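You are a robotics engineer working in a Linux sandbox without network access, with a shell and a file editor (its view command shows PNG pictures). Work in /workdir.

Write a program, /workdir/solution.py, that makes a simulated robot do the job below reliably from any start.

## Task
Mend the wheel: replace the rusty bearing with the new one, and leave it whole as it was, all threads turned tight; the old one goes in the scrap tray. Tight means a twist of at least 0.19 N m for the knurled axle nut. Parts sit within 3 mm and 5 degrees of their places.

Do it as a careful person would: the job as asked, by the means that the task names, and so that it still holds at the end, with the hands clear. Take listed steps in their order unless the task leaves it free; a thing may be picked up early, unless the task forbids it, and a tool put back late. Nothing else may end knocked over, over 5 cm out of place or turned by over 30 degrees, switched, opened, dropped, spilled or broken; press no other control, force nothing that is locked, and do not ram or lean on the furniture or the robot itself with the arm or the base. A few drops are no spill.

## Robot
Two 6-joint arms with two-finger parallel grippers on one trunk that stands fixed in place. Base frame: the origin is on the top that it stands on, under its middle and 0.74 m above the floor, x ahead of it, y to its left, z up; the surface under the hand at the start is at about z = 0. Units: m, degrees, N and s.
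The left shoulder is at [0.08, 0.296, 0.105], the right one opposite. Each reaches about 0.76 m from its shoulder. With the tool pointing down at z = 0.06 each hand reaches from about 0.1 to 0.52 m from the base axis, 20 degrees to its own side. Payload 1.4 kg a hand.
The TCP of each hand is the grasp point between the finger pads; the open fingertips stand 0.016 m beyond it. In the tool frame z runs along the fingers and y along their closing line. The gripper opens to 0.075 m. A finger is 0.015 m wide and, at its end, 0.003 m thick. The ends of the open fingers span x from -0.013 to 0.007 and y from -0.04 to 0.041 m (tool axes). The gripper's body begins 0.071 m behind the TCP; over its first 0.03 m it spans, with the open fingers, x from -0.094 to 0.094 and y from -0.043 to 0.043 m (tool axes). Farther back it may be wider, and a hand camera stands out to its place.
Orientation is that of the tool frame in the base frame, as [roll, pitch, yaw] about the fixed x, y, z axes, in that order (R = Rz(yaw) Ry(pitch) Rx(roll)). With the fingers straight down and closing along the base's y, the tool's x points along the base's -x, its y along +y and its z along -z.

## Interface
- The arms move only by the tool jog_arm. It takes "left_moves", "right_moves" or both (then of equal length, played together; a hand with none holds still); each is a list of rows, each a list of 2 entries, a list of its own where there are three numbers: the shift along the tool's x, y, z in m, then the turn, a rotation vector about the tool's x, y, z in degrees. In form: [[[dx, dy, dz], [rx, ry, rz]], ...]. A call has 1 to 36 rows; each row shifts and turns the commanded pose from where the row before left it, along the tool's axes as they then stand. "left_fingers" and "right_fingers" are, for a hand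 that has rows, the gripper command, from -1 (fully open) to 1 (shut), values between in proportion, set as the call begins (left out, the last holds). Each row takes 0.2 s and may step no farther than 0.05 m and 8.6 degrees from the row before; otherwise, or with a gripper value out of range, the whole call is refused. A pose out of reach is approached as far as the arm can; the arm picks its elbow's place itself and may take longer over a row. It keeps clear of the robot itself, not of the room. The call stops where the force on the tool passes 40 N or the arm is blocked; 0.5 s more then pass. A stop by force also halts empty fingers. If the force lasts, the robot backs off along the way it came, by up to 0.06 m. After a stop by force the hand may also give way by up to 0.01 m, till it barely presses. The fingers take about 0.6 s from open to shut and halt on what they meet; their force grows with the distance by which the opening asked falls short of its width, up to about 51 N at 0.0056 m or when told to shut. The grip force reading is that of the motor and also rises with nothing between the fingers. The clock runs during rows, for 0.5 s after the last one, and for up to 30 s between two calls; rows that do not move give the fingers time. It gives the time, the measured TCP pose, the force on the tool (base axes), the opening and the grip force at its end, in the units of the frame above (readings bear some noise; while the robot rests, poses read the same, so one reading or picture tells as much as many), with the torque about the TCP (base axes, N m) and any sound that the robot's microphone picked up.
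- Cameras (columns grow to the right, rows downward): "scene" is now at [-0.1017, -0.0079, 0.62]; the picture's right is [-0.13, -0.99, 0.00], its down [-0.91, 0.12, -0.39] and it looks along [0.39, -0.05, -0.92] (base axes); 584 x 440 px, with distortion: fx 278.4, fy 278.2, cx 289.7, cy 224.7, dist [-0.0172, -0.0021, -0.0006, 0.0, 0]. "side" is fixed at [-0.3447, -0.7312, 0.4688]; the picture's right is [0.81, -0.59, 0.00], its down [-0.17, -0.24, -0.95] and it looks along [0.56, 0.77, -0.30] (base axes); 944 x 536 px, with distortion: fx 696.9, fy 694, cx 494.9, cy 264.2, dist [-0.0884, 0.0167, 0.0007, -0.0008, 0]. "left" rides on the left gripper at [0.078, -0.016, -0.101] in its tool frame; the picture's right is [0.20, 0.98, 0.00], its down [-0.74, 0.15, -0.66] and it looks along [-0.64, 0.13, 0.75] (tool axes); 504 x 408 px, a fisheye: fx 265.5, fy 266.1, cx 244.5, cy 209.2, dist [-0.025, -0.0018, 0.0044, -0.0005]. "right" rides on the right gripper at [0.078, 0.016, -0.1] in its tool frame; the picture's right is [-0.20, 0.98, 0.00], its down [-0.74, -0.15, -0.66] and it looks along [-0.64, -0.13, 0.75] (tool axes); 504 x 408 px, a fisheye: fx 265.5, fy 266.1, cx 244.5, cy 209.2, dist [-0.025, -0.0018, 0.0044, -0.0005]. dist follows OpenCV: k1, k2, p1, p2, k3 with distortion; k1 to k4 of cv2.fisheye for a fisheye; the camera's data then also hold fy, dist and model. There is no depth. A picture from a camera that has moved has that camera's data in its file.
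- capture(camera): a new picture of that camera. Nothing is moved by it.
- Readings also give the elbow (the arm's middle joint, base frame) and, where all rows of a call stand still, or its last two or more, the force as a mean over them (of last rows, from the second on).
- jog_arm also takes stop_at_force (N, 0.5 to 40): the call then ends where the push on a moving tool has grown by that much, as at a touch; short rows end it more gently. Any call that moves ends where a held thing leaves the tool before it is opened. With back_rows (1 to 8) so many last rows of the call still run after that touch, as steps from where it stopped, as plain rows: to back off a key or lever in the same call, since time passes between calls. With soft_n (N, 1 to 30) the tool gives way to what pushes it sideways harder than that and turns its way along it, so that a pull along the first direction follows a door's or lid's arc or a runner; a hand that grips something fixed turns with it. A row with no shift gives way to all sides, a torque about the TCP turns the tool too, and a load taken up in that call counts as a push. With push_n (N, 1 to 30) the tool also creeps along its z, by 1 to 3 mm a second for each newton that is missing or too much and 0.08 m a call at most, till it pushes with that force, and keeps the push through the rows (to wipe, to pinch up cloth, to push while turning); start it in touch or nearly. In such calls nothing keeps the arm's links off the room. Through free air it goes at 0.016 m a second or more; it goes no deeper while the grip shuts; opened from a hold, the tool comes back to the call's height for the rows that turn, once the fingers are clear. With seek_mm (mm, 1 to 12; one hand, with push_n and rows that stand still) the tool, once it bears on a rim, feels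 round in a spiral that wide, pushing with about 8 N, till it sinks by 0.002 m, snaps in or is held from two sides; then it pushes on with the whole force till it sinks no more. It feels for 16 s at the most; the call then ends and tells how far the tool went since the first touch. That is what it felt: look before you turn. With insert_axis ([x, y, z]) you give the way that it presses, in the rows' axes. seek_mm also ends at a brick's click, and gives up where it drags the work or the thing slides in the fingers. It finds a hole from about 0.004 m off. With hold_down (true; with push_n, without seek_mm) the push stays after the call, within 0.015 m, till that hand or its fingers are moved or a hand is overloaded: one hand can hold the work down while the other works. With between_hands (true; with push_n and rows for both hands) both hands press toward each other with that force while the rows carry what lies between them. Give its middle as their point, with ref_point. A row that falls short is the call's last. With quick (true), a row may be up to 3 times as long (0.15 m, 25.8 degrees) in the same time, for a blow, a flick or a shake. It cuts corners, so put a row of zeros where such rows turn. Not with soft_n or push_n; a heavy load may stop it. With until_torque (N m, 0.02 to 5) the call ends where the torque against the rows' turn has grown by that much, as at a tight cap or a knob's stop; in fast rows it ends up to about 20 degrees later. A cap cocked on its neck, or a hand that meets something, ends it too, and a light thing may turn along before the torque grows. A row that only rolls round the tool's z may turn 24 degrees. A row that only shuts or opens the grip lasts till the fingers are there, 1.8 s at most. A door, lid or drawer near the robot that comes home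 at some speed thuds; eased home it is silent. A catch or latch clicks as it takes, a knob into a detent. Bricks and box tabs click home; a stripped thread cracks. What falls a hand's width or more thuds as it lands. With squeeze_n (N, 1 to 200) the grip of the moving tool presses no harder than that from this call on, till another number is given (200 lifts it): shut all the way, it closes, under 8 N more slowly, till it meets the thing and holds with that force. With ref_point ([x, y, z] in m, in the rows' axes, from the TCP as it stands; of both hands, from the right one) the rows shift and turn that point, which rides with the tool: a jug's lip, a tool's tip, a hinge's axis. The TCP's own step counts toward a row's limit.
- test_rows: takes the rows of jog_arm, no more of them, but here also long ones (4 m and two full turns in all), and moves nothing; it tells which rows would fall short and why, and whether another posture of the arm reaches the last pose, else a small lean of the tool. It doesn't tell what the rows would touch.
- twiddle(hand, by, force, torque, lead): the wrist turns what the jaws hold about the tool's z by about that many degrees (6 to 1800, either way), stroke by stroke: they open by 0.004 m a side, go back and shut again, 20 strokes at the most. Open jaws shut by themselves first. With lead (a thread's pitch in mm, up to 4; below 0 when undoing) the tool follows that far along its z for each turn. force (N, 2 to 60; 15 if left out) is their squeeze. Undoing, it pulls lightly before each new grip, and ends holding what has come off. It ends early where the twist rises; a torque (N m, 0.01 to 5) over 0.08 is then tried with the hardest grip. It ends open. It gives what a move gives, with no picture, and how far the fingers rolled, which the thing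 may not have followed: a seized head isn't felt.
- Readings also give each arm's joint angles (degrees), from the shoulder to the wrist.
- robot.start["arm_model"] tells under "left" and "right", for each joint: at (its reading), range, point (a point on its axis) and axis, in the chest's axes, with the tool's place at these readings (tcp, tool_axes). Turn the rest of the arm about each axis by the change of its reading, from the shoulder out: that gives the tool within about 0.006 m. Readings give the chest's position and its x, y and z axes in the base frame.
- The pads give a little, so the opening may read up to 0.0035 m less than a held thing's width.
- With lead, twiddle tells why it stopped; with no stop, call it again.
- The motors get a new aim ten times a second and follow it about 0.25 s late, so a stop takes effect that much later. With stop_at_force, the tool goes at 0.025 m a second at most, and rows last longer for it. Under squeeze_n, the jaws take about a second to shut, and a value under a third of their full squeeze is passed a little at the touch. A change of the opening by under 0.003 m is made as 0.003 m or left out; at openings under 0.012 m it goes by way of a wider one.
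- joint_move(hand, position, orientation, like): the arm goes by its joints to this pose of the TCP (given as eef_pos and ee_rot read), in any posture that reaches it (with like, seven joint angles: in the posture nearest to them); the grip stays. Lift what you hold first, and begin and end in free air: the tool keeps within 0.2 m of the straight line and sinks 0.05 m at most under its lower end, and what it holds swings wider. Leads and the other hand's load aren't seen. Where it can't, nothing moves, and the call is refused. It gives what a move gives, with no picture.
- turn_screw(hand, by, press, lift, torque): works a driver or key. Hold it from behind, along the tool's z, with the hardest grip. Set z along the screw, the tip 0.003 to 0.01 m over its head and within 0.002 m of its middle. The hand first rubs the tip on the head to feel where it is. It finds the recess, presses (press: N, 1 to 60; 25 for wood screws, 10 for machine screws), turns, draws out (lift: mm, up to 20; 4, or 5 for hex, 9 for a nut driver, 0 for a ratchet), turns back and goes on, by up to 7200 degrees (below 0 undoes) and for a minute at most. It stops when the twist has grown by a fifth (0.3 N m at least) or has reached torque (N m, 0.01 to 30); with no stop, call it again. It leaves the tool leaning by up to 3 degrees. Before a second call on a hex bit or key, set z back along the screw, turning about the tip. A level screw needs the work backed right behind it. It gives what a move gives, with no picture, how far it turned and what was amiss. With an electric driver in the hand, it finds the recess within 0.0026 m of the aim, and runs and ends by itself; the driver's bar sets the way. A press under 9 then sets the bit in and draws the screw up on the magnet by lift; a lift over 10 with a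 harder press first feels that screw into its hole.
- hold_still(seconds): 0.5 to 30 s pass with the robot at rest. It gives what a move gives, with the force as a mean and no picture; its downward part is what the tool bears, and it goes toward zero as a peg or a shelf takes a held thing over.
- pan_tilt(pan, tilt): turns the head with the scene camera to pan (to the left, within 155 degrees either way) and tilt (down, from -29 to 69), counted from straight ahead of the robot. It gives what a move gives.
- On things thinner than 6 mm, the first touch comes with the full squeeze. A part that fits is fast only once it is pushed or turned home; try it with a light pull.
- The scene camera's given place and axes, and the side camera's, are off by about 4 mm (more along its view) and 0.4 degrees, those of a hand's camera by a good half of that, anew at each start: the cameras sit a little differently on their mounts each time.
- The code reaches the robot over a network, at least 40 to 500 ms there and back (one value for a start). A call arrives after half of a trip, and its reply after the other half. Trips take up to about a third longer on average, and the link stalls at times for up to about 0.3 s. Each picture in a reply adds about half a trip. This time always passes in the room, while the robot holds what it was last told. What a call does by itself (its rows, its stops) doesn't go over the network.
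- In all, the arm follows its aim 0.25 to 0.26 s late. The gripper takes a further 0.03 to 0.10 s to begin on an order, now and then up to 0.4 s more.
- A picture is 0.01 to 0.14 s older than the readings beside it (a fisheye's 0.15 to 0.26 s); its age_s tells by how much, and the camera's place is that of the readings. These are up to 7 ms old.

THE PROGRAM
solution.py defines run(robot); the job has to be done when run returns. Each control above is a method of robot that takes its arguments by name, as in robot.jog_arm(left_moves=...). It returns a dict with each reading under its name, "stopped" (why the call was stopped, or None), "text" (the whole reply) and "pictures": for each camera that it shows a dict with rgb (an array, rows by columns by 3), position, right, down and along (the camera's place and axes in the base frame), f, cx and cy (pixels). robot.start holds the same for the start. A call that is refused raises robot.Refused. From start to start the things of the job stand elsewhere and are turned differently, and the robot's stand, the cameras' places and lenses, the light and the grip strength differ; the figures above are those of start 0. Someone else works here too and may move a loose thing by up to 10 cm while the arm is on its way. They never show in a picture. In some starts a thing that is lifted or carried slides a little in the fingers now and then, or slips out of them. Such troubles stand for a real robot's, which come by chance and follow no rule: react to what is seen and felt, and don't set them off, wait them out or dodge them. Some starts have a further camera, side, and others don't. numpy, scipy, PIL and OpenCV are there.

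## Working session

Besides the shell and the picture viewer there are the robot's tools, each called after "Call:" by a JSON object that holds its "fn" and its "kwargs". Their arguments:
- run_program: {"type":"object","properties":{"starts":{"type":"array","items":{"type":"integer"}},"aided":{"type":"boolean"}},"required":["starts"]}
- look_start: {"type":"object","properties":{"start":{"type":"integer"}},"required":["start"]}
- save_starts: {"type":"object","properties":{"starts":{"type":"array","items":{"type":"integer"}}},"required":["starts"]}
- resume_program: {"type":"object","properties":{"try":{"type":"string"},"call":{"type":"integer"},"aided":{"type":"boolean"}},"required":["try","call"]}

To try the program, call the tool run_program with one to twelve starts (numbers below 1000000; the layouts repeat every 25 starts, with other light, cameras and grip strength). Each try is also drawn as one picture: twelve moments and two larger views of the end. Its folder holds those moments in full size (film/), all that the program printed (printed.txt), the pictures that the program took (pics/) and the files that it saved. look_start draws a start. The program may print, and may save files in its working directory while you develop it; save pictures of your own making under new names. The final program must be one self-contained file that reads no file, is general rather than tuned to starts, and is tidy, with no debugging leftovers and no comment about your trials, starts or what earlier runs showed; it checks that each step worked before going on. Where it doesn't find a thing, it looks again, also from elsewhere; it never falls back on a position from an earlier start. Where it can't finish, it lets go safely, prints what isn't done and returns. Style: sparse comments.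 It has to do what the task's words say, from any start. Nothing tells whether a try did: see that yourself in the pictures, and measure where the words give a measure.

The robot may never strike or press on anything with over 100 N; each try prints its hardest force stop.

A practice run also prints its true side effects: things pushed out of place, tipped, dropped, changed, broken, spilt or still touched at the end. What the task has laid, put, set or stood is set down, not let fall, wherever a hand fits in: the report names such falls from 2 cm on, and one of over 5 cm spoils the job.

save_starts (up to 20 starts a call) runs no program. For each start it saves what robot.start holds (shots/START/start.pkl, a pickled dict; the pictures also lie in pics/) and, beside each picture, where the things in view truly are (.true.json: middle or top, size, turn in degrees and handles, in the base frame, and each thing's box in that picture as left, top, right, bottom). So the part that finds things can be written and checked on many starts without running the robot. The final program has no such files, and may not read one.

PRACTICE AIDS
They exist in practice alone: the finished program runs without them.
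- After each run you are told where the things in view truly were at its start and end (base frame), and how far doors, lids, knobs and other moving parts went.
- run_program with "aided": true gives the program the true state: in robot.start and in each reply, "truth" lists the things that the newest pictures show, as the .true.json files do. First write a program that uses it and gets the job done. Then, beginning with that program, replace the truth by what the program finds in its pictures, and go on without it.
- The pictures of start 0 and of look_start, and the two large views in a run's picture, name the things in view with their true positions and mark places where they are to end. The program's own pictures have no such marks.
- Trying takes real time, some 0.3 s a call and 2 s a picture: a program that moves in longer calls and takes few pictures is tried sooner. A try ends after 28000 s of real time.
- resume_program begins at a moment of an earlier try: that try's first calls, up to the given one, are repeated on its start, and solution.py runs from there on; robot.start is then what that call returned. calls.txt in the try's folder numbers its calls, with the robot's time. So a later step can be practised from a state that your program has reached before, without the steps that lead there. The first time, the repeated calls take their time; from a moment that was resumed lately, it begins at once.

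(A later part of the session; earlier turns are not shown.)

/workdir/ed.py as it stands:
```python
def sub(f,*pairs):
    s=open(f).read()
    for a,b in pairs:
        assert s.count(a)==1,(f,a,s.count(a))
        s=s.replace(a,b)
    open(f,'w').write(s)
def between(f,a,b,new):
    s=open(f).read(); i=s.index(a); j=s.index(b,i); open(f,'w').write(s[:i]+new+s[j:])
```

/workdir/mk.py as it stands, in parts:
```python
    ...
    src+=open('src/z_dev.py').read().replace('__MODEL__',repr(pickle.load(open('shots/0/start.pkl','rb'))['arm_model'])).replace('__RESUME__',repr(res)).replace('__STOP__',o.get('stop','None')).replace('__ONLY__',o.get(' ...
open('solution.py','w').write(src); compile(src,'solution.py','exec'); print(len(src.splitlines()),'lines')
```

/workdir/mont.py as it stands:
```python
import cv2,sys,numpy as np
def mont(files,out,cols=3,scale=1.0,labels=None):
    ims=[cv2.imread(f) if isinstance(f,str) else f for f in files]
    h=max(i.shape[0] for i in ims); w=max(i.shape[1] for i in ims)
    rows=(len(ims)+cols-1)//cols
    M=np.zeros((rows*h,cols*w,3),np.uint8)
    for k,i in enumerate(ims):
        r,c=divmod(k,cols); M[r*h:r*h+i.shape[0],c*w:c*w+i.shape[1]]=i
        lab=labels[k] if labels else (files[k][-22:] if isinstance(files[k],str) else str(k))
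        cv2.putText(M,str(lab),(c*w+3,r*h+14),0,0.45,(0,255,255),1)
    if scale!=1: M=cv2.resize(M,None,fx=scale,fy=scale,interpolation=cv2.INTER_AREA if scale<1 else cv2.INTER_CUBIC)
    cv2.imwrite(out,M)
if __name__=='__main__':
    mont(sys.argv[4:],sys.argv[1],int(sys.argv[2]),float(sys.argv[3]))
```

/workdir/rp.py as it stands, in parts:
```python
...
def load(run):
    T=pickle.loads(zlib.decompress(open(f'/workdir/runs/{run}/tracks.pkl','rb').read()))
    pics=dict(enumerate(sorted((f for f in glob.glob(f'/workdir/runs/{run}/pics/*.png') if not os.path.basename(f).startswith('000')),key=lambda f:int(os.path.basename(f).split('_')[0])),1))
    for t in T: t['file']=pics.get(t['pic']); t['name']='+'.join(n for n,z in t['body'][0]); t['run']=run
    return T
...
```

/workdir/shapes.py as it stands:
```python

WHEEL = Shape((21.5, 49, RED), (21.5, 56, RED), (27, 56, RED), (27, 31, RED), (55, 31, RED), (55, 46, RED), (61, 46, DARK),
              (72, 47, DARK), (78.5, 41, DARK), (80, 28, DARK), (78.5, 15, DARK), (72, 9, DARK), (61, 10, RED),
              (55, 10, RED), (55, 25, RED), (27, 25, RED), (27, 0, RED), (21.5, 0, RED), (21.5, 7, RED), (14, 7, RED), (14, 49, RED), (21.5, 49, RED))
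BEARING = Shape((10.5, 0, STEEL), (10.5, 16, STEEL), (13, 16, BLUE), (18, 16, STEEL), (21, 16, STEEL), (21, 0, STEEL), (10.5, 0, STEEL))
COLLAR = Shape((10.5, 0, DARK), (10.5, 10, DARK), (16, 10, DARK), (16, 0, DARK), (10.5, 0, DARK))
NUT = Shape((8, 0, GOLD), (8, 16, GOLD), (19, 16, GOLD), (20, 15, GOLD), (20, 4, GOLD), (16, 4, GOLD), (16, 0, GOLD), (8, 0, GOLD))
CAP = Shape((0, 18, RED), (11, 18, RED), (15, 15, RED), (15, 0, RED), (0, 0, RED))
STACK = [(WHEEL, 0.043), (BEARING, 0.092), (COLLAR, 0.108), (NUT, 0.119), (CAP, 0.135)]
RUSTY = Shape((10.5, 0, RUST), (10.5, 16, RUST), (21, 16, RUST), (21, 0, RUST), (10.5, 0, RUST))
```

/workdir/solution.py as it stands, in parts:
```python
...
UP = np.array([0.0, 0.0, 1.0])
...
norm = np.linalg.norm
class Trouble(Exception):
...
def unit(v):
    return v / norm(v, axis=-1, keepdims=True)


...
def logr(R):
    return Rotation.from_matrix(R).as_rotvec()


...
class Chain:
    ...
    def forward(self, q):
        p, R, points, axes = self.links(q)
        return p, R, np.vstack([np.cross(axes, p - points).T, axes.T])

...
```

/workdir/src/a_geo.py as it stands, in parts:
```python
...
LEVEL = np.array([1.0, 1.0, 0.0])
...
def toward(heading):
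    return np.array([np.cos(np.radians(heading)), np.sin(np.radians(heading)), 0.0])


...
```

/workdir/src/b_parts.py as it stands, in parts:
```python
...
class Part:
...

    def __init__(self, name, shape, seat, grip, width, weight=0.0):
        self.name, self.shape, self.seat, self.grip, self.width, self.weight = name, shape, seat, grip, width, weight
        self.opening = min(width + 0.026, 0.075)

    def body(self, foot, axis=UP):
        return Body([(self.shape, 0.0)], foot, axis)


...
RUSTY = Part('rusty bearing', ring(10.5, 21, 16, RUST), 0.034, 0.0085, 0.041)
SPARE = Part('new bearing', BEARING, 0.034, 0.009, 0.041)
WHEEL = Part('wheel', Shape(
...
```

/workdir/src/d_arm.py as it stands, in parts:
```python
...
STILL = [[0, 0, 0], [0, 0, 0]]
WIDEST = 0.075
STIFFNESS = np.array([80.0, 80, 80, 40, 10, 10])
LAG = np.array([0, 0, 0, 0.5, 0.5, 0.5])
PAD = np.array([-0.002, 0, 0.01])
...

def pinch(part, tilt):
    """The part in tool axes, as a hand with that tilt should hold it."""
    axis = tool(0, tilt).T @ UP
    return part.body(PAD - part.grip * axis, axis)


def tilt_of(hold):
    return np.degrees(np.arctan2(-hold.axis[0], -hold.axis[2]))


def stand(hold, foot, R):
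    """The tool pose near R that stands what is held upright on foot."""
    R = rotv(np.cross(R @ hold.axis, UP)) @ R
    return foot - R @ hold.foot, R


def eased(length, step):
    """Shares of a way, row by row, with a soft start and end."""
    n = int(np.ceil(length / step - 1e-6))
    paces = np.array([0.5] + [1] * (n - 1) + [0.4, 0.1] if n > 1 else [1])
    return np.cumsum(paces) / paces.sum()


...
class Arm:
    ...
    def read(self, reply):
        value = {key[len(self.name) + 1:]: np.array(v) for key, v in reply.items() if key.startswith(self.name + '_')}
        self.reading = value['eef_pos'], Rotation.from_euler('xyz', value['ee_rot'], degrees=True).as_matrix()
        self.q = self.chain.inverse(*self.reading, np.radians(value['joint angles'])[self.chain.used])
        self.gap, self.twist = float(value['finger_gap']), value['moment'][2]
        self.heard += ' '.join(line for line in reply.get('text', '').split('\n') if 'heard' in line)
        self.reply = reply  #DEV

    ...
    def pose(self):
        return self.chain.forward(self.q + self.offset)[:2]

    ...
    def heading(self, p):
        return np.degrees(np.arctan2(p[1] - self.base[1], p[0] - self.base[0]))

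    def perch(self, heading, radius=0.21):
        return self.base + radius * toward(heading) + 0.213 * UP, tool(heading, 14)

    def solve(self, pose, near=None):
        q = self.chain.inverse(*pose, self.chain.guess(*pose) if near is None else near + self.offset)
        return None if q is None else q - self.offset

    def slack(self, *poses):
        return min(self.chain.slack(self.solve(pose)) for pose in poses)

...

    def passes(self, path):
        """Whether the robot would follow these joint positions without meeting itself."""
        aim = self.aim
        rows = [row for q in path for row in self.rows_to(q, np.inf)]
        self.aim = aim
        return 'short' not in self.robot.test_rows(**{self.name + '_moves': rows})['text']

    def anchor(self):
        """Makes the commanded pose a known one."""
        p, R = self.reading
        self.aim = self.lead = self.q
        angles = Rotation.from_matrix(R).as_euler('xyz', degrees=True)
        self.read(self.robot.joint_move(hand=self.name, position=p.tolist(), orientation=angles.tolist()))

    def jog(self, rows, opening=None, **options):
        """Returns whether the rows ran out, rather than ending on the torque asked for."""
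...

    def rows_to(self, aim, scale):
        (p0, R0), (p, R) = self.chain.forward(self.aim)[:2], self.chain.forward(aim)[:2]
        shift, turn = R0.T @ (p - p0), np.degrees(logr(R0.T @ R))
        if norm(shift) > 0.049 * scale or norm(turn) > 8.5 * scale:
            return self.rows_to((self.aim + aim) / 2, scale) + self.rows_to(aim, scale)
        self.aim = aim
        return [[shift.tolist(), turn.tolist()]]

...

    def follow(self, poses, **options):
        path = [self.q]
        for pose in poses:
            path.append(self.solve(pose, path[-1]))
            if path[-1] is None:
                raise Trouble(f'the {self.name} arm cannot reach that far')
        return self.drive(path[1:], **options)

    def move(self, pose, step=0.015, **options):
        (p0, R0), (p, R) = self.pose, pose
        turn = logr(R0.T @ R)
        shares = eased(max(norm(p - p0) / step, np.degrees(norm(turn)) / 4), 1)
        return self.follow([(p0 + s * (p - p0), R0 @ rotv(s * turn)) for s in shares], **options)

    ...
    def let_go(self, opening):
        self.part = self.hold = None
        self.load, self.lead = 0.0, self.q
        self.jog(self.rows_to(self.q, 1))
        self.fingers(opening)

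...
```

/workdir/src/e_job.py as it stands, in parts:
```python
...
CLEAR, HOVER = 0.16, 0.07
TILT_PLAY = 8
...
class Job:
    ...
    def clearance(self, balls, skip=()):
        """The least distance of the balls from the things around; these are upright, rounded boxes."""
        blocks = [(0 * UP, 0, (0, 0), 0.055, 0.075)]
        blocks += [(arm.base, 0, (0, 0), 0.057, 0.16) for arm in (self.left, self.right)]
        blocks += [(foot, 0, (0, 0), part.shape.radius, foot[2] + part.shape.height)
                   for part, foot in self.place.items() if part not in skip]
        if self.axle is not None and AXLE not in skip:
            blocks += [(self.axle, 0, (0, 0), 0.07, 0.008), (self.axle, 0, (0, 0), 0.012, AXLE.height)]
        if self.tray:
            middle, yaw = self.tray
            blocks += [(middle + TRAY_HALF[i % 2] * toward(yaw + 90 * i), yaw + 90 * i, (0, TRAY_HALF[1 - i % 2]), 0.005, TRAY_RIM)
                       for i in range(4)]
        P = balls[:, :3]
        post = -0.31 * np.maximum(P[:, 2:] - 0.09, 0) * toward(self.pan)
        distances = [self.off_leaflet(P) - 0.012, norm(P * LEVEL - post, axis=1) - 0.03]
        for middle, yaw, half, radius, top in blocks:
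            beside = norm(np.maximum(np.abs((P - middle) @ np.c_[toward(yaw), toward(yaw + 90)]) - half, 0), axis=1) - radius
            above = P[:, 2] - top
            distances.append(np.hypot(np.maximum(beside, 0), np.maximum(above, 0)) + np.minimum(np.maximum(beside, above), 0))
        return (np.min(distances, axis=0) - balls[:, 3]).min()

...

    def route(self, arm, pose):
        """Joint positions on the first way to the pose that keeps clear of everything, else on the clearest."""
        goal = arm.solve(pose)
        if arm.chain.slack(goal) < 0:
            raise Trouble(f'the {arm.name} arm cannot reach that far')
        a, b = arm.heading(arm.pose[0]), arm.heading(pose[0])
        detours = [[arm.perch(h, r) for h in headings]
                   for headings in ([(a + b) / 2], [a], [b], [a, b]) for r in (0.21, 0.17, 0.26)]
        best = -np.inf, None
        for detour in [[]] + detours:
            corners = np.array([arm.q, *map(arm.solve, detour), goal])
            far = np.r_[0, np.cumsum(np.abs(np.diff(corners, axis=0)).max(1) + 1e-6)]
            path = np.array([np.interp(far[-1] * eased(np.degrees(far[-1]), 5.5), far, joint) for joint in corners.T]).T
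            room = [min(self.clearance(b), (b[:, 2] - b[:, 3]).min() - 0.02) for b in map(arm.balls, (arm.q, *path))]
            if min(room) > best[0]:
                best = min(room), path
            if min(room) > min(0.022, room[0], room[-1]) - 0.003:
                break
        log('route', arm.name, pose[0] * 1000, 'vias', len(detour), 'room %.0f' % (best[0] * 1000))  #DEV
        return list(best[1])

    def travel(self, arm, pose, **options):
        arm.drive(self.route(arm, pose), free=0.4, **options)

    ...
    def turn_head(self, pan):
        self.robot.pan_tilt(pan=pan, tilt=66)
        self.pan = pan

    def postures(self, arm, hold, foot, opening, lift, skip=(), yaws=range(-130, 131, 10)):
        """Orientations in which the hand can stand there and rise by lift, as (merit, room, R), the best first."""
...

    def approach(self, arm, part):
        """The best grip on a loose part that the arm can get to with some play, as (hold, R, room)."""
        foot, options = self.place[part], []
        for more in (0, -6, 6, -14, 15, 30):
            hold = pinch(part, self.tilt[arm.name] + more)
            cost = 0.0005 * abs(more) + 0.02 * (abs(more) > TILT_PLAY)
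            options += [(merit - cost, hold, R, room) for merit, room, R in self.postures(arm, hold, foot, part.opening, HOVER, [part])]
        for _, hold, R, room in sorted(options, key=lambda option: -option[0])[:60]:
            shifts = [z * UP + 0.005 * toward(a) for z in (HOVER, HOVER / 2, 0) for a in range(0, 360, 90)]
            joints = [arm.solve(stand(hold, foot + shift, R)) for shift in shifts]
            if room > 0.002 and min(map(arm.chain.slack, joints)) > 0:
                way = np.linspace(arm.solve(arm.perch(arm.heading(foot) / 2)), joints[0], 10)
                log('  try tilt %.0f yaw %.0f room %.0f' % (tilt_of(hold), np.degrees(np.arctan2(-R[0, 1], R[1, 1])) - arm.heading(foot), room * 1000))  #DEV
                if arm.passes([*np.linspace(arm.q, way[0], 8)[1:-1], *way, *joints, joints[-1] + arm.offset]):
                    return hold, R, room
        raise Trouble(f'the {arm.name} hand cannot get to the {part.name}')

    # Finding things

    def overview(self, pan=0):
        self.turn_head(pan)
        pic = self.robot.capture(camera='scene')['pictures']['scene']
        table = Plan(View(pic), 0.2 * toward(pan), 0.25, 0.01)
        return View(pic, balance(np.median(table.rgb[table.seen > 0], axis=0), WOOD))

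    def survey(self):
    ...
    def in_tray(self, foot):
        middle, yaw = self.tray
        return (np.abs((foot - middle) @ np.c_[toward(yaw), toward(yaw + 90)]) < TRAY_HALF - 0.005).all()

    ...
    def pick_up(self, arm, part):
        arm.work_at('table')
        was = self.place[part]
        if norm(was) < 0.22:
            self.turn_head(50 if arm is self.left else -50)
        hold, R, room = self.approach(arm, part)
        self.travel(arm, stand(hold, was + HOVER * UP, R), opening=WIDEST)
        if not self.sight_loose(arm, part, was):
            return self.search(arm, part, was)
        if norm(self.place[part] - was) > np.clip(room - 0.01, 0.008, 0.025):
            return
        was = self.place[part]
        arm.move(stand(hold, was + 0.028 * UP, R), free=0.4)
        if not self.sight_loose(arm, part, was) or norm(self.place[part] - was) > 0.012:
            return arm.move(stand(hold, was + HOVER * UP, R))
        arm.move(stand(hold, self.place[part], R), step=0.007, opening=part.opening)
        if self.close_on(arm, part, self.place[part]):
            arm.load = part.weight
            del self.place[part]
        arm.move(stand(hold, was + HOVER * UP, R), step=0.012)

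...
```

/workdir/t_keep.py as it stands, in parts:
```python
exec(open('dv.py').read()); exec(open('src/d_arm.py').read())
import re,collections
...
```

```bash
cd /workdir && for s in 5 13 16 17 18; do echo == $s; grep -v "fit\|settle\|File\|\^\|^    " runs/022_start$s/log.txt | sed -n '4,200p' | cut -c1-260 | awk '/try tilt/{printf "%s/%s/%s ", $4,$6,$8; next}{print}' | tail -8; done; grep -h -i "short" runs/0*/log.txt | head -3 | cut -c1-600; grep -n "test_rows" runs/022_start5/calls.txt | head -3 | cut -c1-300
```

```text
== 5
  25 route right [ 269.8 -300.1  213. ] vias 0 room 30
  31 route left [158.4  53.9 213.3] vias 0 room 43
  37 left camera [ 0.1 -0.4 -1.7] res 0.07
  37 route left [158.4  53.9 193.3] vias 0 room 32
  40 route left [164.8 481.8 213. ] vias 0 room 24
-25/110/15 -19/110/16 -25/100/11 -25/120/11 -19/100/11 -31/120/11 -31/110/10 -19/120/10 -25/90/6 -19/90/7 -31/90/5 -31/100/5 -19/80/4 Traceback (most recent call last):
<run_path>.Trouble: the right hand cannot get to the new bearing

== 13
  26 route right [ 269.9 -299.9  213. ] vias 0 room 32
  31 route left [162.7 -37.7 213.1] vias 0 room 44
  38 left camera [-3.9 -1.9 -1.9] res 0.27
  38 route left [162.7 -37.7 193.1] vias 0 room 32
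  40 route left [164.9 482.  213. ] vias 0 room 23
-25/-270/30 -25/-260/36 -25/-250/40 -25/-280/26 -25/70/25 -25/-240/24 -19/-280/27 -19/-270/29 -31/-260/39 -19/-260/34 -31/-250/39 -19/-250/39 -31/-270/31 -31/-240/25 -31/-280/26 -19/-240/24 -19/70/23 -31/70/22 -25/-130/8 -25/-230/8 -25/60/8 -19/-130/8 -19/-230/8 -19/60/8 -31/-230/8 -31/60/9 -31/-130/3 -10/-280/30 -39/-250/37 -10/-270/26 -39/-260/43 -39/-240/25 -39/-270/34 -39/-280/26 -10/-260/23 -10/70/21 -10/-250/22 -10/-240/22 -39/70/19 5/70/17 -10/-230/10 -10/-130/10 -10/60/8 -39/-130/8 -39/-230/8 5/60/11 5/-80/9 Traceback (most recent call last):
<run_path>.Trouble: the right hand cannot get to the new bearing

== 16
  44 route left [165. 482. 213.] vias 0 room 24
-25/-260/26 -25/-250/35   53 route right [  18.  -127.3   88.9] vias 1 room 27
  72   grip new bearing gap 40.9 51.7 TRUE [  18 -126    0] t0 y39
  75 route right [167.2  47.9 178.4] vias 1 room 7
  79   !! right hand out of reach, approached as far as the arm can: row 14 (row 14: the arm would meet the robot's body; short by 0.004 m and 3.0 degrees) gap 40.9
Traceback (most recent call last):
<run_path>.Trouble: the right arm fell short

== 17
  40 left camera [ 0.5 -3.6  0.2] res 0.16
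  40 route left [162.6 -47.4 193. ] vias 0 room 32
  42 route left [165.1 481.8 213. ] vias 0 room 21
-25/-260/27 -25/-250/30   51 route right [  -3.9 -119.5   88.9] vias 1 room 26
  58   !! right hand out of reach, approached as far as the arm can: row 25 (row 25: the arm would meet the robot's body; short by 0.004 m and 3.0 degrees) gap 75.0
Traceback (most recent call last):
<run_path>.Trouble: the right arm fell short

== 18
  24 route right [ 270.1 -300.   213. ] vias 0 room 32
  30 route left [162.6   6.  213.3] vias 1 room 44
  36 left camera [-2.6  0.6 -1.7] res 0.08
  36 route left [162.6   6.  193.3] vias 0 room 32
  38 route left [165.1 481.9 213. ] vias 1 room 24
-31/50/11 -31/40/11 -31/30/11 -31/20/10 -25/-290/6 -25/-300/5 -31/-300/9 -31/-290/7 -25/50/3 -19/-70/2 -19/-290/2 -31/-280/2 -39/-300/9 -39/-290/7 -39/-280/5 Traceback (most recent call last):
<run_path>.Trouble: the right hand cannot get to the new bearing

  79   !! right hand out of reach, approached as far as the arm can: row 14 (row 14: the arm would meet the robot's body; short by 0.004 m and 3.0 degrees) gap 40.9
    raise Trouble(stop or f'the {self.name} arm fell short')
<run_path>.Trouble: the right arm fell short
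25:25 47.1 s test_rows
26:26 47.2 s test_rows
27:27 47.4 s test_rows
```

```bash
cd /workdir && cat dv.py | head -40; cat t_keep4.py | head -40
```

```text
import pickle,json,sys,glob
for f in ('a_geo','b_parts','c_see'): exec(open(f'/workdir/src/{f}.py').read())
TRACKS=[]; trace=lambda *a:None
from mont import mont
np.set_printoptions(precision=1, suppress=True, linewidth=200)
def loadpic(base):
    base=base.replace('.png','')
    p=json.load(open(base+'.json')); p['rgb']=cv2.imread(base+'.png')[...,::-1].copy(); return p
def zoom(pic,box,k):
    x0,y0,x1,y1=box
    M=np.array([[k,0,-x0*k],[0,k,-y0*k]],float)
    im=cv2.warpAffine(np.ascontiguousarray(pic['rgb'][...,::-1]),M,(int((x1-x0)*k),int((y1-y0)*k)),flags=cv2.INTER_CUBIC)
    def dots(uv,col=(0,255,0),r=1):
        for u in (np.asarray(uv).reshape(-1,2)-[x0,y0])*k:
            if np.all(np.abs(u)<1e4): cv2.circle(im,(int(round(u[0]*4)),int(round(u[1]*4))),int(r*4),col,-1,cv2.LINE_AA,2)
    return im,dots
def overlay(pic,v,size=380,pad=12):
    (P,uv,n,a,b,off,clear,res)=v.last
    c=(uv.min(0)+uv.max(0))/2; h=(uv.max(0)-uv.min(0)).max()/2+pad
    im,dots=zoom(pic,(*(c-h),*(c+h)),size/(2*h))
    fit=uv+n*(off-res)[:,None]; good=(clear>0.3)&(np.abs(res)<1)
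    dots(fit[good],(0,255,0)); dots(fit[~good],(255,0,255))
    return im
def rpy(a): return Rotation.from_euler('xyz',a,degrees=True).as_matrix()
def things(s):
    T={}
    for f in glob.glob(f'/workdir/shots/{s}/pics/*.true.json'):
        for t in json.load(open(f))['things']:
            if 'centre' in t: T[t['name']+('0' if t['name']=='bearing' and t['centre'][2]<0.05 else '')]=t
    return T
exec(open('t_keep.py').read().split("if __name__")[0])
W=500
def panel(): return np.full((W,W,3),255,np.uint8)
ims=[panel() for _ in range(6)]
def dot(im,x,y,col,cx=0,cy=0,k=1600): cv2.circle(im,(int(W/2+(x-cx)*k),int(W/2-(y-cy)*k)),2,col,-1)
for ch,qs,k in D:
    for q,bad in ([(qs[-1],0)] if k is None else [(qs[k],1)]+[(x,0) for x in qs[max(0,k-12):max(0,k-1):3]]):
        P,A,p,R=frames(ch,q); col=(0,0,255) if bad else (0,190,0)
        cam=p+R@[0.078,0.016,-0.1]
        h=np.arctan2(*(P[3]-P[0])[1::-1]); f=toward(np.degrees(h)); 
        f=feats(ch,q)
        near_post=min(f['wrist-post'],f['hand-post'],f['hand-foot'])<0.045
        u=unit(P[2]-P[1]); s=A[1]; n=np.cross(s,u); c=cam-P[1]
        if not near_post:
            dot(ims[0],c@n,c@u,col,0.05,0.1); dot(ims[1],c@n,c@s,col,0.05,0)
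            d=p-P[0]*LEVEL; dot(ims[2],norm(d[:2]),d[2],col,0.12,0.1)
        elif min(f['cam-upper'],f['hand-upper'],f['hand-base'])>0.055:
            m=P[4]-0.035*A[4]
            if f['hand-foot']>0.02:
                dot(ims[3],m[0],m[1],col,0,-0.05); dot(ims[4],norm(m[:2]),m[2],col,0.1,0.25); dot(ims[5],cam[0],cam[1],col,0,-0.05)
for im in ims:
    for g in np.arange(-0.2,0.21,0.05): 
        cv2.line(im,(int(W/2+g*1600),0),(int(W/2+g*1600),W),(200,200,200)); cv2.line(im,(0,int(W/2+g*1600)),(W,int(W/2+g*1600)),(200,200,200))
mont(ims,'m.png',3,1,['cam n,u c=(.05,.1)','cam n,side c=(.05,0)','tcp r,z c=(.12,.1)','motor xy c=(0,-.05)','motor r,z c=(.1,.25)','cam xy c=(0,-.05)'])
```

```bash
cd /workdir && cat > off.py <<'EOF'
import pickle,json,glob
src=''.join(open(f).read() for f in sorted(glob.glob('/workdir/src/[a-y]_*.py')))
exec(''.join(l for l in src.splitlines(True) if '#DEV' not in l))
np.set_printoptions(precision=1, suppress=True, linewidth=200)
def things(s):
    T={}
    for f in glob.glob(f'/workdir/shots/{s}/pics/*.true.json'):
        for t in json.load(open(f))['things']:
            if 'centre' in t: T[t['name']+('0' if t['name']=='bearing' and t['centre'][2]<0.05 else '')]=t
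    return T
def layout(s):
    T=things(s); L=T['leaflet']
    return dict(axle=np.array(T['sack truck wheel']['centre'])*LEVEL, spare=np.array(T['bearing0']['centre'])*LEVEL,
                tray=(np.array(T['scrap tray']['centre'])*LEVEL,T['scrap tray']['yaw']), leaflet=(np.array(L['centre'])*LEVEL-0.0965*toward(L['yaw']+90),L['yaw']+90))
class Fake:
    Refused=KeyError
    def __init__(s,n): s.start=pickle.load(open(f'/workdir/shots/{n}/start.pkl','rb'))
    def test_rows(s,**k): return dict(text='')
def mkjob(s):
    job=Job(Fake(s)); L=layout(s); job.axle,job.tray,job.leaflet=L['axle'],L['tray'],L['leaflet']; job.place={SPARE:L['spare']}; job.stack=[]
    job.tilt={'right':-25}; job.pan=-50
    return job
if __name__=='__main__':
    import sys
    for s in map(int,sys.argv[1:]):
        job=mkjob(s); arm=job.right; foot=job.place[SPARE]; print(s,foot*1000,job.tray)
        print('     '+''.join('%4d'%y for y in range(-130,131,10)))
        for opening in (0.067,0.057):
          for tilt in (-39,-31,-25,-19,-10,5,15):
            hold=pinch(SPARE,tilt); line='%4d '%tilt
            for yaw in range(-130,131,10):
                P=job.postures(arm,hold,foot,opening,HOVER,[SPARE],[yaw])
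                line+='%4.0f'%(P[0][1]*1000) if P else '   -'
            print(line)
EOF
python3 off.py 5 18
```

```text
5 [ 161. -194.    0.] (array([ 0.3, -0.2,  0. ]), -90.0)
     -130-120-110-100 -90 -80 -70 -60 -50 -40 -30 -20 -10   0  10  20  30  40  50  60  70  80  90 100 110 120 130
 -39   -4 -10 -11 -17 -10  -7  -4  -4  -4   -   -   -   -   -   -   -   -   -  -7   4   6  -9 -27 -28 -19   1  -4
 -31   -4  -6  -4  -4  -4  -5  -4  -5  -4  -2  -1 -18 -39 -21  -3  -5  -4   0   3   5   6   8   6   5  11  12  -4
 -25   -3  -5  -4  -3  -4  -6  -3  -5  -4  -2  -1 -14 -22  -6  -3  -5  -6   1   3   4   6   8  11  15  20  11  -3
 -19   -4  -5  -5  -4  -4  -6  -2  -3  -3  -3   1  -9  -6  -4  -4  -5  -4   1   3   4   6   9  12  16  21  11  -4
 -10   -4  -4  -6  -5  -6  -4  -0   5   6   6   4  -1  -5  -6  -5  -6  -3   1   2   3   4   7  11  16  21  10  -4
   5    -  -3  -4  -4  -2   1   5  10  16   9  -6 -18 -27 -30 -27 -18  -6   1   2   1   2   4   7  12  17  11   -
  15    -   -  -1  -1   1   4   9  14  21   5 -13 -30 -43 -48 -43 -30 -13   1   1   0   0   2   5   9  12   -   -
 -39   -4 -10 -11 -17 -10  -7  -3  -5  -4   -   -   -   -   -   -   -   -   -  -7   4  11  -9 -27 -28 -19   1   1
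 -31   -4  -1  -4  -5  -5  -4  -2  -4  -3   1  -6 -18 -39 -21  -5  -5  -3   5   5  10  11  12   6   5  11  17   1
 -25   -4  -1  -4  -5  -5  -4  -1  -6  -3  -1  -4 -14 -22  -6  -5  -6  -4   5   8   9  11  12  15  18  22  16   2
 -19   -3   0  -3  -4  -4  -3  -0  -3  -3  -3  -2  -9  -5  -4  -4  -3  -3   2   8   8  10  13  15  18  23  16   1
 -10    1   1  -2  -3  -3  -1   2   6   6   6   5   1  -2  -3  -3  -1   2   6   7   7   9  11  15  19  23  15   1
   5    -   2   1   0   1   3   7  11  17   9  -6 -18 -27 -30 -27 -18  -6   6   7   6   6   8  11  14  19  16   -
  15    -   -   2   3   4   7  11  16  21   5 -13 -30 -43 -48 -43 -30 -13   5   6   5   5   6   8  11  13   -   -
18 [   4. -213.    0.] (array([ 0.3, -0.3,  0. ]), -90.0)
     -130-120-110-100 -90 -80 -70 -60 -50 -40 -30 -20 -10   0  10  20  30  40  50  60  70  80  90 100 110 120 130
 -39  -28 -26 -19 -12  -2   6   8 -16 -39 -52 -44   -   -   -   -   -  24  18  14  10   8   6   -   -   -   -   -
 -31  -29 -22 -19 -14  -6   3   8  -6 -21 -43 -36 -13   1  11  11  12  12  12  13  10   8   3   -   -   -   -   -
 -25  -31 -18 -18 -15  -9  -1   8   7 -13 -28 -24  -5  -3  -4  -3  -2  -1   1   4   7   8  -1  -9   -   -   -   -
 -19  -34 -18 -15 -15 -11  -5   3   3  -3 -11 -12 -16 -18 -19 -18 -16 -12  -8  -3   3   3  -5 -11 -15   -   -   -
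 -10  -36 -21  -9 -13 -13 -10  -4   1  -9 -18 -27 -34 -38 -40 -38 -34 -27 -18  -9   1  -4 -10 -13 -13  -9 -21 -36
   5    - -27 -14  -5 -11 -15 -15 -11  -7 -22 -37 -52 -66 -68 -66 -52 -37 -22  -7 -11 -15 -15 -11  -5 -14 -27   -
  15    -   - -18  -8  -6 -14 -19 -20 -16 -17 -35 -53 -71 -85 -71 -53 -35 -17 -16 -20 -19 -14  -6  -8 -18   -   -
 -39  -24 -21 -14  -7   2  11  13 -16 -39 -52 -44   -   -   -   -   -  25  20  17  14  13  11   -   -   -   -   -
 -31  -26 -18 -14  -9  -2   7  13  -6 -21 -43 -36 -13   1  11  11  12  12  12  13  13  13   7   -   -   -   -   -
 -25  -28 -14 -13 -10  -5   3  10   7 -13 -28 -24  -5  -3  -4  -3  -2  -1   1   4   7  10   3  -5   -   -   -   -
 -19  -29 -16 -11 -10  -6  -1   7   3  -3 -11 -12 -16 -18 -19 -18 -16 -12  -8  -3   3   7  -1  -6 -10   -   -   -
 -10  -32 -19  -8  -8  -8  -6  -0   1  -9 -18 -27 -34 -38 -40 -38 -34 -27 -18  -9   1  -0  -6  -8  -8  -8 -19 -32
   5    - -22 -12  -5  -6 -10 -10  -7  -7 -22 -37 -52 -66 -68 -66 -52 -37 -22  -7  -7 -10 -10  -6  -5 -12 -22   -
  15    -   - -14  -7  -4  -9 -14 -16 -13 -17 -35 -53 -71 -85 -71 -53 -35 -17 -13 -16 -14  -9  -4  -7 -14   -   -
```

```bash
cd /workdir && cp -r src old/src_ctx3 && python3 - <<'EOF'
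from ed import *
f='src/d_arm.py'
between(f,'    def passes(self, path):','    def anchor(self):','''    def passes(self, path, then=()):
        """Whether the robot would follow these joint positions without meeting itself."""
        aims = self.aims([*path, *then])[0]
        picks = np.unique(np.linspace(0, len(path) - 1, 36 - len(then)).round().astype(int))
        rows = self.rows([aims[i] for i in picks] + aims[len(path):], np.inf)
        return 'short' not in self.robot.test_rows(**{self.name + '_moves': rows})['text']

''')
between(f,'    def rows_to(self, aim, scale):','    def follow(self','''    def rows(self, aims, scale=1):
        rows, last, aims = [], self.aim, list(aims)
        while aims:
            (p0, R0), (p, R) = self.chain.forward(last)[:2], self.chain.forward(aims[0])[:2]
            shift, turn = R0.T @ (p - p0), np.degrees(logr(R0.T @ R))
            if norm(shift) > 0.049 * scale or norm(turn) > 8.5 * scale:
                aims.insert(0, (last + aims[0]) / 2)
            else:
                rows.append([shift.tolist(), turn.tolist()])
                last = aims.pop(0)
        return rows

    def aims(self, path, push=0.0):
        """What to command for these joint positions: the aims lead by the joints' friction, lag and sag."""
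        aims, lead, last, way = [], self.lead, self.q, np.zeros(6)
        for q in path:
            step = q - last
            moving = np.abs(step) > np.radians(0.025)
            way = np.where(moving, step + way * (way * step > 0), way)
            last = np.where(moving, q, last)
            lead = np.where(moving, q + np.where(step > 0, self.friction[0], -self.friction[1]), lead)
            sag = self.chain.forward(q)[2][2] * (self.load - push) / STIFFNESS
            aims.append(np.clip(lead + sag + LAG * step, self.chain.low + 0.003, self.chain.high - 0.003))
        return aims, lead, way

    def drive(self, path, push=0.0, free=0.0, **options):
        """Follows joint positions; a move through free air corrects the friction by the share free of its error."""
        if any(self.chain.slack(q) < -4 for q in path):
            raise Trouble(f'the {self.name} arm cannot reach that far')
        q0 = self.q  #DEV
        aims, self.lead, way = self.aims([*path, path[-1]], push)
        rows, self.aim = self.rows(aims, 3 if options.get('quick') else 1) + [STILL], aims[-1]
        finished = all(self.jog(rows[i:i + 36], **options) for i in range(0, len(rows), 36))
        DRIVES.append((self.name, DEV['clock'], q0, path[-1], way, self.aim, self.q, free, self.load, push, self.friction, finished, self.part and self.part.name))  #DEV
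        if free:
            short = np.clip(path[-1] - self.q, -0.01, 0.01) * free
            self.friction = np.clip(self.friction + [short * (way > 0), -short * (way < 0)], 0.001, 0.03)
        return finished

''')
sub(f,('''        self.load, self.lead = 0.0, self.q
        self.jog(self.rows_to(self.q, 1))
''','''        rows, self.load = self.rows([self.q]), 0.0
        self.aim = self.lead = self.q
        self.jog(rows)
'''),
('''    def solve(self, pose''','''    def gate(self, p):
        """A perch on the way to p, well away from the trunk."""
        side = np.sign(self.base[1])
        return self.perch(side * max(side * self.heading(p), -25), 0.19)

    def solve(self, pose'''))
f='src/e_job.py'
between(f,'    def route(self, arm, pose):','    def travel(self','''    def way(self, arm, *stops):
        """Joint positions from where the arm is through these stops, and the room at each."""
        corners = np.array([arm.q, *stops])
        far = np.r_[0, np.cumsum(np.abs(np.diff(corners, axis=0)).max(1) + 1e-6)]
        path = np.array([np.interp(far[-1] * eased(np.degrees(far[-1]), 5.5), far, joint) for joint in corners.T]).T
        return list(path), [min(self.clearance(b), (b[:, 2] - b[:, 3]).min() - 0.02) for b in map(arm.balls, (arm.q, *path))]

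    def route(self, arm, pose):
        """The first way to the pose that keeps well clear of everything, else the clearest."""
        goal = arm.solve(pose)
        if arm.chain.slack(goal) < 0:
            raise Trouble(f'the {arm.name} arm cannot reach that far')
        a, b = arm.heading(arm.pose[0]), arm.heading(pose[0])
        detours = [[arm.perch(h, r) for h in headings]
                   for headings in ([(a + b) / 2], [a], [b], [a, b]) for r in (0.21, 0.17, 0.26)]
        gates = [arm.gate(arm.pose[0]), arm.gate(pose[0])]
        narrow = []
        for detour in [[], *detours[:3], gates[:1], gates[1:], *detours[3:], gates]:
            path, room = self.way(arm, *map(arm.solve, detour), goal)
            log('route', arm.name, pose[0] * 1000, 'vias', len(detour), 'room %.0f' % (min(room) * 1000))  #DEV
            if min(room) < min(0.022, room[0], room[-1]) - 0.003:
                if min(room) > min(0.003, room[0], room[-1]) - 0.003:
                    narrow.append((min(room), path))
            elif arm.passes(path):
                return path
        for _, path in sorted(narrow, key=lambda option: -option[0]):
            if arm.passes(path):
                return path
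        raise Trouble(f'the {arm.name} arm finds no clear way')

''')
between(f,'    def approach(self, arm, part):','    # Finding things','''    def approach(self, arm, part):
        """The best grip on a loose part that the arm can get to with some play, as (hold, R, room)."""
        foot, options, tight = self.place[part], [], None
        for more in (0, -6, 6, -14, 15, 30):
            hold = pinch(part, self.tilt[arm.name] + more)
            cost = 0.0005 * abs(more) + 0.015 * (abs(more) > TILT_PLAY)
            found = self.postures(arm, hold, foot, part.opening, HOVER, [part], range(-130, 131, 5))
            options += [(merit - cost, hold, R, room) for merit, room, R in found if room > 0.002]
        for _, hold, R, room in sorted(options, key=lambda option: -option[0]):
            path, passing = self.way(arm, arm.solve(stand(hold, foot + HOVER * UP, R)))
            log('  try tilt %.0f yaw %.0f room %.0f' % (tilt_of(hold), (np.degrees(np.arctan2(-R[0, 1], R[1, 1])) - arm.heading(foot) + 180) % 360 - 180, room * 1000), '%.0f' % (min(passing) * 1000))  #DEV
            for play in (0.001, 0.004):
                shifts = [z * UP + play * toward(a) for z in (HOVER, HOVER / 2, 0) for a in range(0, 360, 90)]
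                joints = [arm.solve(stand(hold, foot + shift, R), path[-1]) for shift in shifts]
                if min(passing) < 0.002 or min(map(arm.chain.slack, joints)) < 0 or not arm.passes(path, joints):
                    break
                tight = tight or (hold, R, 0.0)
            else:
                return hold, R, room
        if not tight:
            raise Trouble(f'the {arm.name} hand cannot get to the {part.name}')
        return tight

''')
sub(f,('''        hold, R, room = self.approach(arm, part)
''','''        self.travel(arm, arm.gate(was), opening=WIDEST)
        hold, R, room = self.approach(arm, part)
'''),("self.travel(arm, stand(hold, was + HOVER * UP, R), opening=WIDEST)","self.travel(arm, stand(hold, was + HOVER * UP, R))"),
("(arm.base, 0, (0, 0), 0.057, 0.16)","(arm.base, 0, (0, 0), 0.052, 0.16)"))
f='src/b_parts.py'
sub(f,("grip, width, weight=0.0):","grip, width, weight=0.0, play=0.013):"),("min(width + 0.026, 0.075)","min(width + 2 * play, 0.075)"),
("BEARING, 0.034, 0.009, 0.041)","BEARING, 0.034, 0.009, 0.041, play=0.01)"))
EOF
cat > exp_plan.py <<'EOF'

DRIVES=[]; DEV={'clock':0}; TRIES=[]
def log(*a):
    if 'try' in a[0]: TRIES.append(' '.join(a))
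def note(*a): pass
LAY=__LAY__
def run(robot):
    import time
    job=Job(robot); arm=job.right
    arm.anchor(); p,R=arm.pose
    arm.move((p + 0.04 * unit(arm.base - p * LEVEL) + 0.02 * UP, R), opening=WIDEST)
    job.travel(arm,arm.perch(0)); job.travel(arm,arm.perch(25,0.19))
    which=int(round(robot.start['left_eef_pos'][1],2)==0.37)
    out=[]
    for n,L in LAY[which::2]:
        job.axle,job.tray,job.leaflet=np.array(L['axle']),(np.array(L['tray'][0]),L['tray'][1]),(np.array(L['leaflet'][0]),L['leaflet'][1])
        job.place={SPARE:np.array(L['spare'])}; job.stack=[]; job.tilt={'right':-25}
        pan=-50 if norm(L['spare'])<0.22 else 0
        if pan!=job.pan: job.turn_head(pan)
        del TRIES[:]; t=time.process_time()
        try:
            hold,R,room=job.approach(arm,SPARE); r='tilt %.0f yaw %.0f room %.0f'%(tilt_of(hold),(np.degrees(np.arctan2(-R[0,1],R[1,1]))-arm.heading(L['spare'])+180)%360-180,room*1000)
        except Trouble as e: r='NONE'
        out.append('%s %s tries %d cpu %.1f %s | %s'%(n,np.round(L['spare'][:2],3),len(TRIES),time.process_time()-t,r,TRIES[-1:]))
    open('log.txt','w').write('\n'.join(out))
EOF
cat > mkexp.py <<'EOF'
import sys,glob
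from off import *
def plain(x):
    if isinstance(x,dict): return {k:plain(v) for k,v in x.items()}
    if isinstance(x,(tuple,list)): return [plain(v) for v in x]
    return np.round(x,4).tolist()
LAY=[(s,plain(layout(s))) for s in range(25)]
src=''.join(open(f).read() for f in sorted(glob.glob('src/[a-y]_*.py')))
open('solution.py','w').write(src+open(sys.argv[1]).read().replace('__LAY__',repr(LAY)))
EOF
python3 mkexp.py exp_plan.py && python3 -c "compile(open('solution.py').read(),'s','exec')" && python3 - <<'EOF'
import os; os.chdir('/workdir')
exec(open('off.py').read().split("if __name__")[0])
import time
job=mkjob(18); arm=job.right; arm.q=arm.aim=arm.lead=arm.solve(arm.gate(job.place[SPARE])); t=time.time(); print(job.approach(arm,SPARE),time.time()-t)
EOF
```

```text
(<__main__.Body object at 0x7fb064c341a0>, array([[-0.5, -0.8, -0.3],
       [-0.7,  0.6, -0.3],
       [ 0.4, -0. , -0.9]]), np.float64(0.014781098665085708)) 0.8894379138946533
```

Call:
{"fn": "run_program", "kwargs": {"starts": [5,18]}}

```text
start 5: the program ran to its end; ended at 40 s after 78 calls; force stops 0; side effects: none; picture: runs/024_start5/film.png
truly, at the start (base frame, m): bearing middle [0.161, -0.194, 0.008], turned -138.0 degrees; sack truck wheel middle [0.165, 0.05, 0.071], turned -90.0 degrees; bearing middle [0.165, 0.05, 0.1], turned -90.0 degrees; spacer collar middle [0.165, 0.05, 0.113], turned -90.0 degrees; knurled axle nut middle [0.165, 0.05, 0.127], turned -90.0 degrees; hub cap middle [0.165, 0.05, 0.144], turned -90.0 degrees; scrap tray inside top [0.26, -0.22, 0.004], turned -90.0 degrees; leaflet middle [0.39, 0.139, 0.133], turned -95.0 degrees; scrap tray middle [0.26, -0.22, 0.018], turned -90.0 degrees; deadbolt middle [0.665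, -0.01, 0.01], turned -11.0 degrees
truly, at the end (base frame, m): bearing middle [0.161, -0.194, 0.008], turned -138.0 degrees; sack truck wheel middle [0.165, 0.05, 0.071], turned -90.0 degrees; bearing middle [0.165, 0.05, 0.1], turned -90.0 degrees; spacer collar middle [0.165, 0.05, 0.113], turned -90.0 degrees; knurled axle nut middle [0.165, 0.05, 0.127], turned -90.0 degrees; hub cap middle [0.165, 0.05, 0.144], turned -90.0 degrees; scrap tray inside top [0.26, -0.22, 0.004], turned -90.0 degrees; leaflet middle [0.39, 0.139, 0.133], turned -95.0 degrees; scrap tray middle [0.26, -0.22, 0.018], turned -90.0 degrees

start 18: the program ran to its end; ended at 32 s after 62 calls; force stops 0; side effects: none; picture: runs/024_start18/film.png
truly, at the start (base frame, m): bearing middle [0.004, -0.213, 0.008], turned 171.0 degrees; sack truck wheel middle [0.165, 0.0, 0.071], turned -90.0 degrees; bearing middle [0.165, 0.0, 0.1], turned -90.0 degrees; spacer collar middle [0.165, 0.0, 0.113], turned -90.0 degrees; knurled axle nut middle [0.165, 0.0, 0.127], turned -90.0 degrees; hub cap middle [0.165, 0.0, 0.144], turned -90.0 degrees; scrap tray inside top [0.26, -0.27, 0.004], turned -90.0 degrees; scrap tray middle [0.26, -0.27, 0.018], turned -90.0 degrees; leaflet middle [0.367, 0.088, 0.133], turned -91.0 degrees; bolt keep middle [0.315, 0.7, 0.012], turned -86.0 degrees; deadbolt middle [0.665, -0.06, 0.01], turned -11.0 degrees; door key middle [0.429, 0.785, 0.042], turned -90.0 degrees
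truly, at the end (base frame, m): bearing middle [0.004, -0.213, 0.008], turned 171.0 degrees; sack truck wheel middle [0.165, 0.0, 0.071], turned -90.0 degrees; bearing middle [0.165, 0.0, 0.1], turned -90.0 degrees; spacer collar middle [0.165, 0.0, 0.113], turned -90.0 degrees; knurled axle nut middle [0.165, 0.0, 0.127], turned -90.0 degrees; hub cap middle [0.165, 0.0, 0.144], turned -90.0 degrees; scrap tray inside top [0.26, -0.27, 0.004], turned -90.0 degrees; scrap tray middle [0.26, -0.27, 0.018], turned -90.0 degrees; leaflet middle [0.367, 0.088, 0.133], turned -91.0 degrees; bolt keep middle [0.315, 0.7, 0.012], turned -86.0 degrees; door key middle [0.429, 0.785, 0.042], turned -90.0 degrees
```

```bash
cd /workdir && cat runs/024*/log.txt | cut -c1-170
```

```text
1 [ 0.114 -0.097] tries 1 cpu 0.8 tilt -25 yaw -55 room 24 | ['  try tilt -25 yaw -55 room 24 45']
3 [ 0.121 -0.193] tries 5 cpu 1.0 tilt -25 yaw -10 room 21 | ['  try tilt -25 yaw -10 room 21 48']
5 [ 0.161 -0.194] tries 20 cpu 1.4 tilt -25 yaw 75 room 10 | ['  try tilt -25 yaw 75 room 10 37']
7 [ 0.09  -0.031] tries 1 cpu 0.7 tilt -25 yaw -95 room 27 | ['  try tilt -25 yaw -95 room 27 33']
9 [ 0.169 -0.07 ] tries 1 cpu 0.8 tilt -19 yaw -125 room 23 | ['  try tilt -19 yaw -125 room 23 52']
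11 [ 0.249 -0.055] tries 1 cpu 0.8 tilt -19 yaw 50 room 8 | ['  try tilt -19 yaw 50 room 8 9']
13 [ 0.028 -0.146] tries 6 cpu 1.0 tilt -25 yaw 90 room 40 | ['  try tilt -25 yaw 90 room 40 3']
15 [ 0.133 -0.099] tries 1 cpu 0.8 tilt -19 yaw -45 room 27 | ['  try tilt -19 yaw -45 room 27 46']
17 [-0.003 -0.113] tries 2 cpu 0.9 tilt -25 yaw 110 room 27 | ['  try tilt -25 yaw 110 room 27 8']
19 [ 0.116 -0.018] tries 1 cpu 0.8 tilt -19 yaw -95 room 24 | ['  try tilt -19 yaw -95 room 24 52']
21 [ 0.182 -0.126] tries 2 cpu 0.9 tilt -19 yaw -50 room 23 | ['  try tilt -19 yaw -50 room 23 51']
23 [ 0.065 -0.111] tries 1 cpu 0.8 tilt -25 yaw -75 room 30 | ['  try tilt -25 yaw -75 room 30 31']0 [ 0.041 -0.127] tries 1 cpu 0.9 tilt -25 yaw -80 room 25 | ['  try ti
2 [ 0.111 -0.098] tries 1 cpu 0.8 tilt -25 yaw -55 room 24 | ['  try tilt -25 yaw -55 room 24 44']
4 [ 0.198 -0.062] tries 1 cpu 0.8 tilt -19 yaw -125 room 23 | ['  try tilt -19 yaw -125 room 23 52']
6 [ 0.245 -0.038] tries 1 cpu 0.7 tilt -19 yaw -120 room 17 | ['  try tilt -19 yaw -120 room 17 52']
8 [ 0.158 -0.128] tries 1 cpu 0.8 tilt -25 yaw 70 room 24 | ['  try tilt -25 yaw 70 room 24 43']
10 [ 0.034 -0.109] tries 1 cpu 0.9 tilt -25 yaw -110 room 25 | ['  try tilt -25 yaw -110 room 25 20']
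12 [ 0.274 -0.05 ] tries 1 cpu 0.8 tilt -19 yaw 60 room 25 | ['  try tilt -19 yaw 60 room 25 45']
14 [ 0.11  -0.102] tries 1 cpu 0.8 tilt -25 yaw -50 room 26 | ['  try tilt -25 yaw -50 room 26 39']
16 [ 0.018 -0.125] tries 1 cpu 0.9 tilt -25 yaw 100 room 28 | ['  try tilt -25 yaw 100 room 28 4']
18 [ 0.004 -0.213] tries 79 cpu 2.8 tilt -25 yaw 65 room 0 | ['  try tilt -10 yaw -70 room 3 -2']
20 [ 0.142 -0.122] tries 2 cpu 0.9 tilt -25 yaw -15 room 25 | ['  try tilt -25 yaw -15 room 25 39']
22 [ 0.13  -0.129] tries 9 cpu 1.2 tilt -19 yaw 30 room 17 | ['  try tilt -19 yaw 30 room 17 49']
24 [ 0.133 -0.077] tries 1 cpu 0.8 tilt -19 yaw -105 room 24 | ['  try tilt -19 yaw -105 room 24 52']
```

```bash
cd /workdir && python3 - <<'EOF'
from ed import *
f='src/e_job.py'
between(f,'    def approach(self, arm, part):','    # Finding things','''    def grips(self, arm, part):
        """The grips on a loose part that have room, the best first; some have it nearer to one finger."""
        options = []
        for more, aside in [(m, a) for m in (0, -6, 6) for a in (0, -0.008, 0.008)] + [(-14, 0), (15, 0), (30, 0)]:
            hold = pinch(part, self.tilt[arm.name] + more, aside)
            opening = min(part.opening + 2 * abs(aside), WIDEST)
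            cost = 0.0005 * abs(more) + 0.015 * (abs(more) > TILT_PLAY) + abs(aside)
            found = self.postures(arm, hold, self.place[part], opening, HOVER, [part])
            options += [(merit - cost, hold, R, opening, room) for merit, room, R in found if room > 0.002]
        return [option[1:] for option in sorted(options, key=lambda option: -option[0])]

    def approach(self, arm, part):
        """The best grip that the arm can get to from where it is, with some play if that can be had."""
        foot, best = self.place[part], (1, None)
        for hold, R, opening, room in self.grips(arm, part):
            path, passing = self.way(arm, arm.solve(stand(hold, foot + HOVER * UP, R)))
            grade = int(min(passing) > 0.012)
            for play in (0.001, 0.004) if min(passing) > 0.002 else ():
                shifts = [z * UP + play * toward(a) for z in (HOVER, HOVER / 2, 0) for a in range(0, 360, 90)]
                joints = [arm.solve(stand(hold, foot + shift, R), path[-1]) for shift in shifts]
                if min(map(arm.chain.slack, joints)) < 0 or not arm.passes(path, joints):
                    break
                grade += 2
            log('  try tilt %.0f yaw %.0f aside %.0f room %.0f' % (tilt_of(hold), (np.degrees(np.arctan2(-R[0, 1], R[1, 1])) - arm.heading(foot) + 180) % 360 - 180, hold.foot[1] * 1000, room * 1000), 'passing %.0f grade %d' % (min(passing) * 1000, grade))  #DEV
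            if grade > best[0]:
                best = grade, (hold, R, opening, room)
            if grade == 5:
                break
        if best[1] is None:
            raise Trouble(f'the {arm.name} hand cannot get to the {part.name}')
        return best[1]

''')
sub(f,("        hold, R, room = self.approach(arm, part)","        hold, R, opening, room = self.approach(arm, part)"),
("arm.move(stand(hold, self.place[part], R), step=0.007, opening=part.opening)","arm.move(stand(hold, self.place[part], R), step=0.007, opening=opening)"))
sub('src/d_arm.py',("def pinch(part, tilt):","def pinch(part, tilt, aside=0.0):"),("part.body(PAD - part.grip * axis, axis)","part.body(PAD + [0, aside, 0] - part.grip * axis, axis)"))
sub('exp_plan.py',("hold,R,room=job.approach(arm,SPARE); r='tilt %.0f yaw %.0f room %.0f'%(tilt_of(hold),","hold,R,opening,room=job.approach(arm,SPARE); r='op %.0f tilt %.0f yaw %.0f room %.0f'%(opening*1000,tilt_of(hold),"),
("r,TRIES[-1:])","r,TRIES[-1][-20:])"),("'\\n'.join(out))","'\\n'.join(out)+'\\n')"))
sub('mkexp.py',("LAY=[(s,plain(layout(s))) for s in range(25)]","""LAY=[(s,plain(layout(s))) for s in (5,11,13,16,17,18,3,22)]
rng=np.random.default_rng(1)
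while len(LAY)<70:
    s=int(rng.integers(25)); L=layout(s); p=np.r_[rng.uniform(-0.04,0.33),rng.uniform(-0.26,0.0),0]
    j=mkjob(s)
    if j.clearance(np.r_[p+0.01*UP,0.021][None],[SPARE])<0.015 or j.in_tray(p) or norm(p-L['axle'])<0.105 or norm(p-j.right.base)<0.095 or norm(p)<0.1: continue
    L['spare']=p; LAY.append((s,plain(L)))"""))
EOF
python3 mkexp.py exp_plan.py
```

```text
(no output)
```

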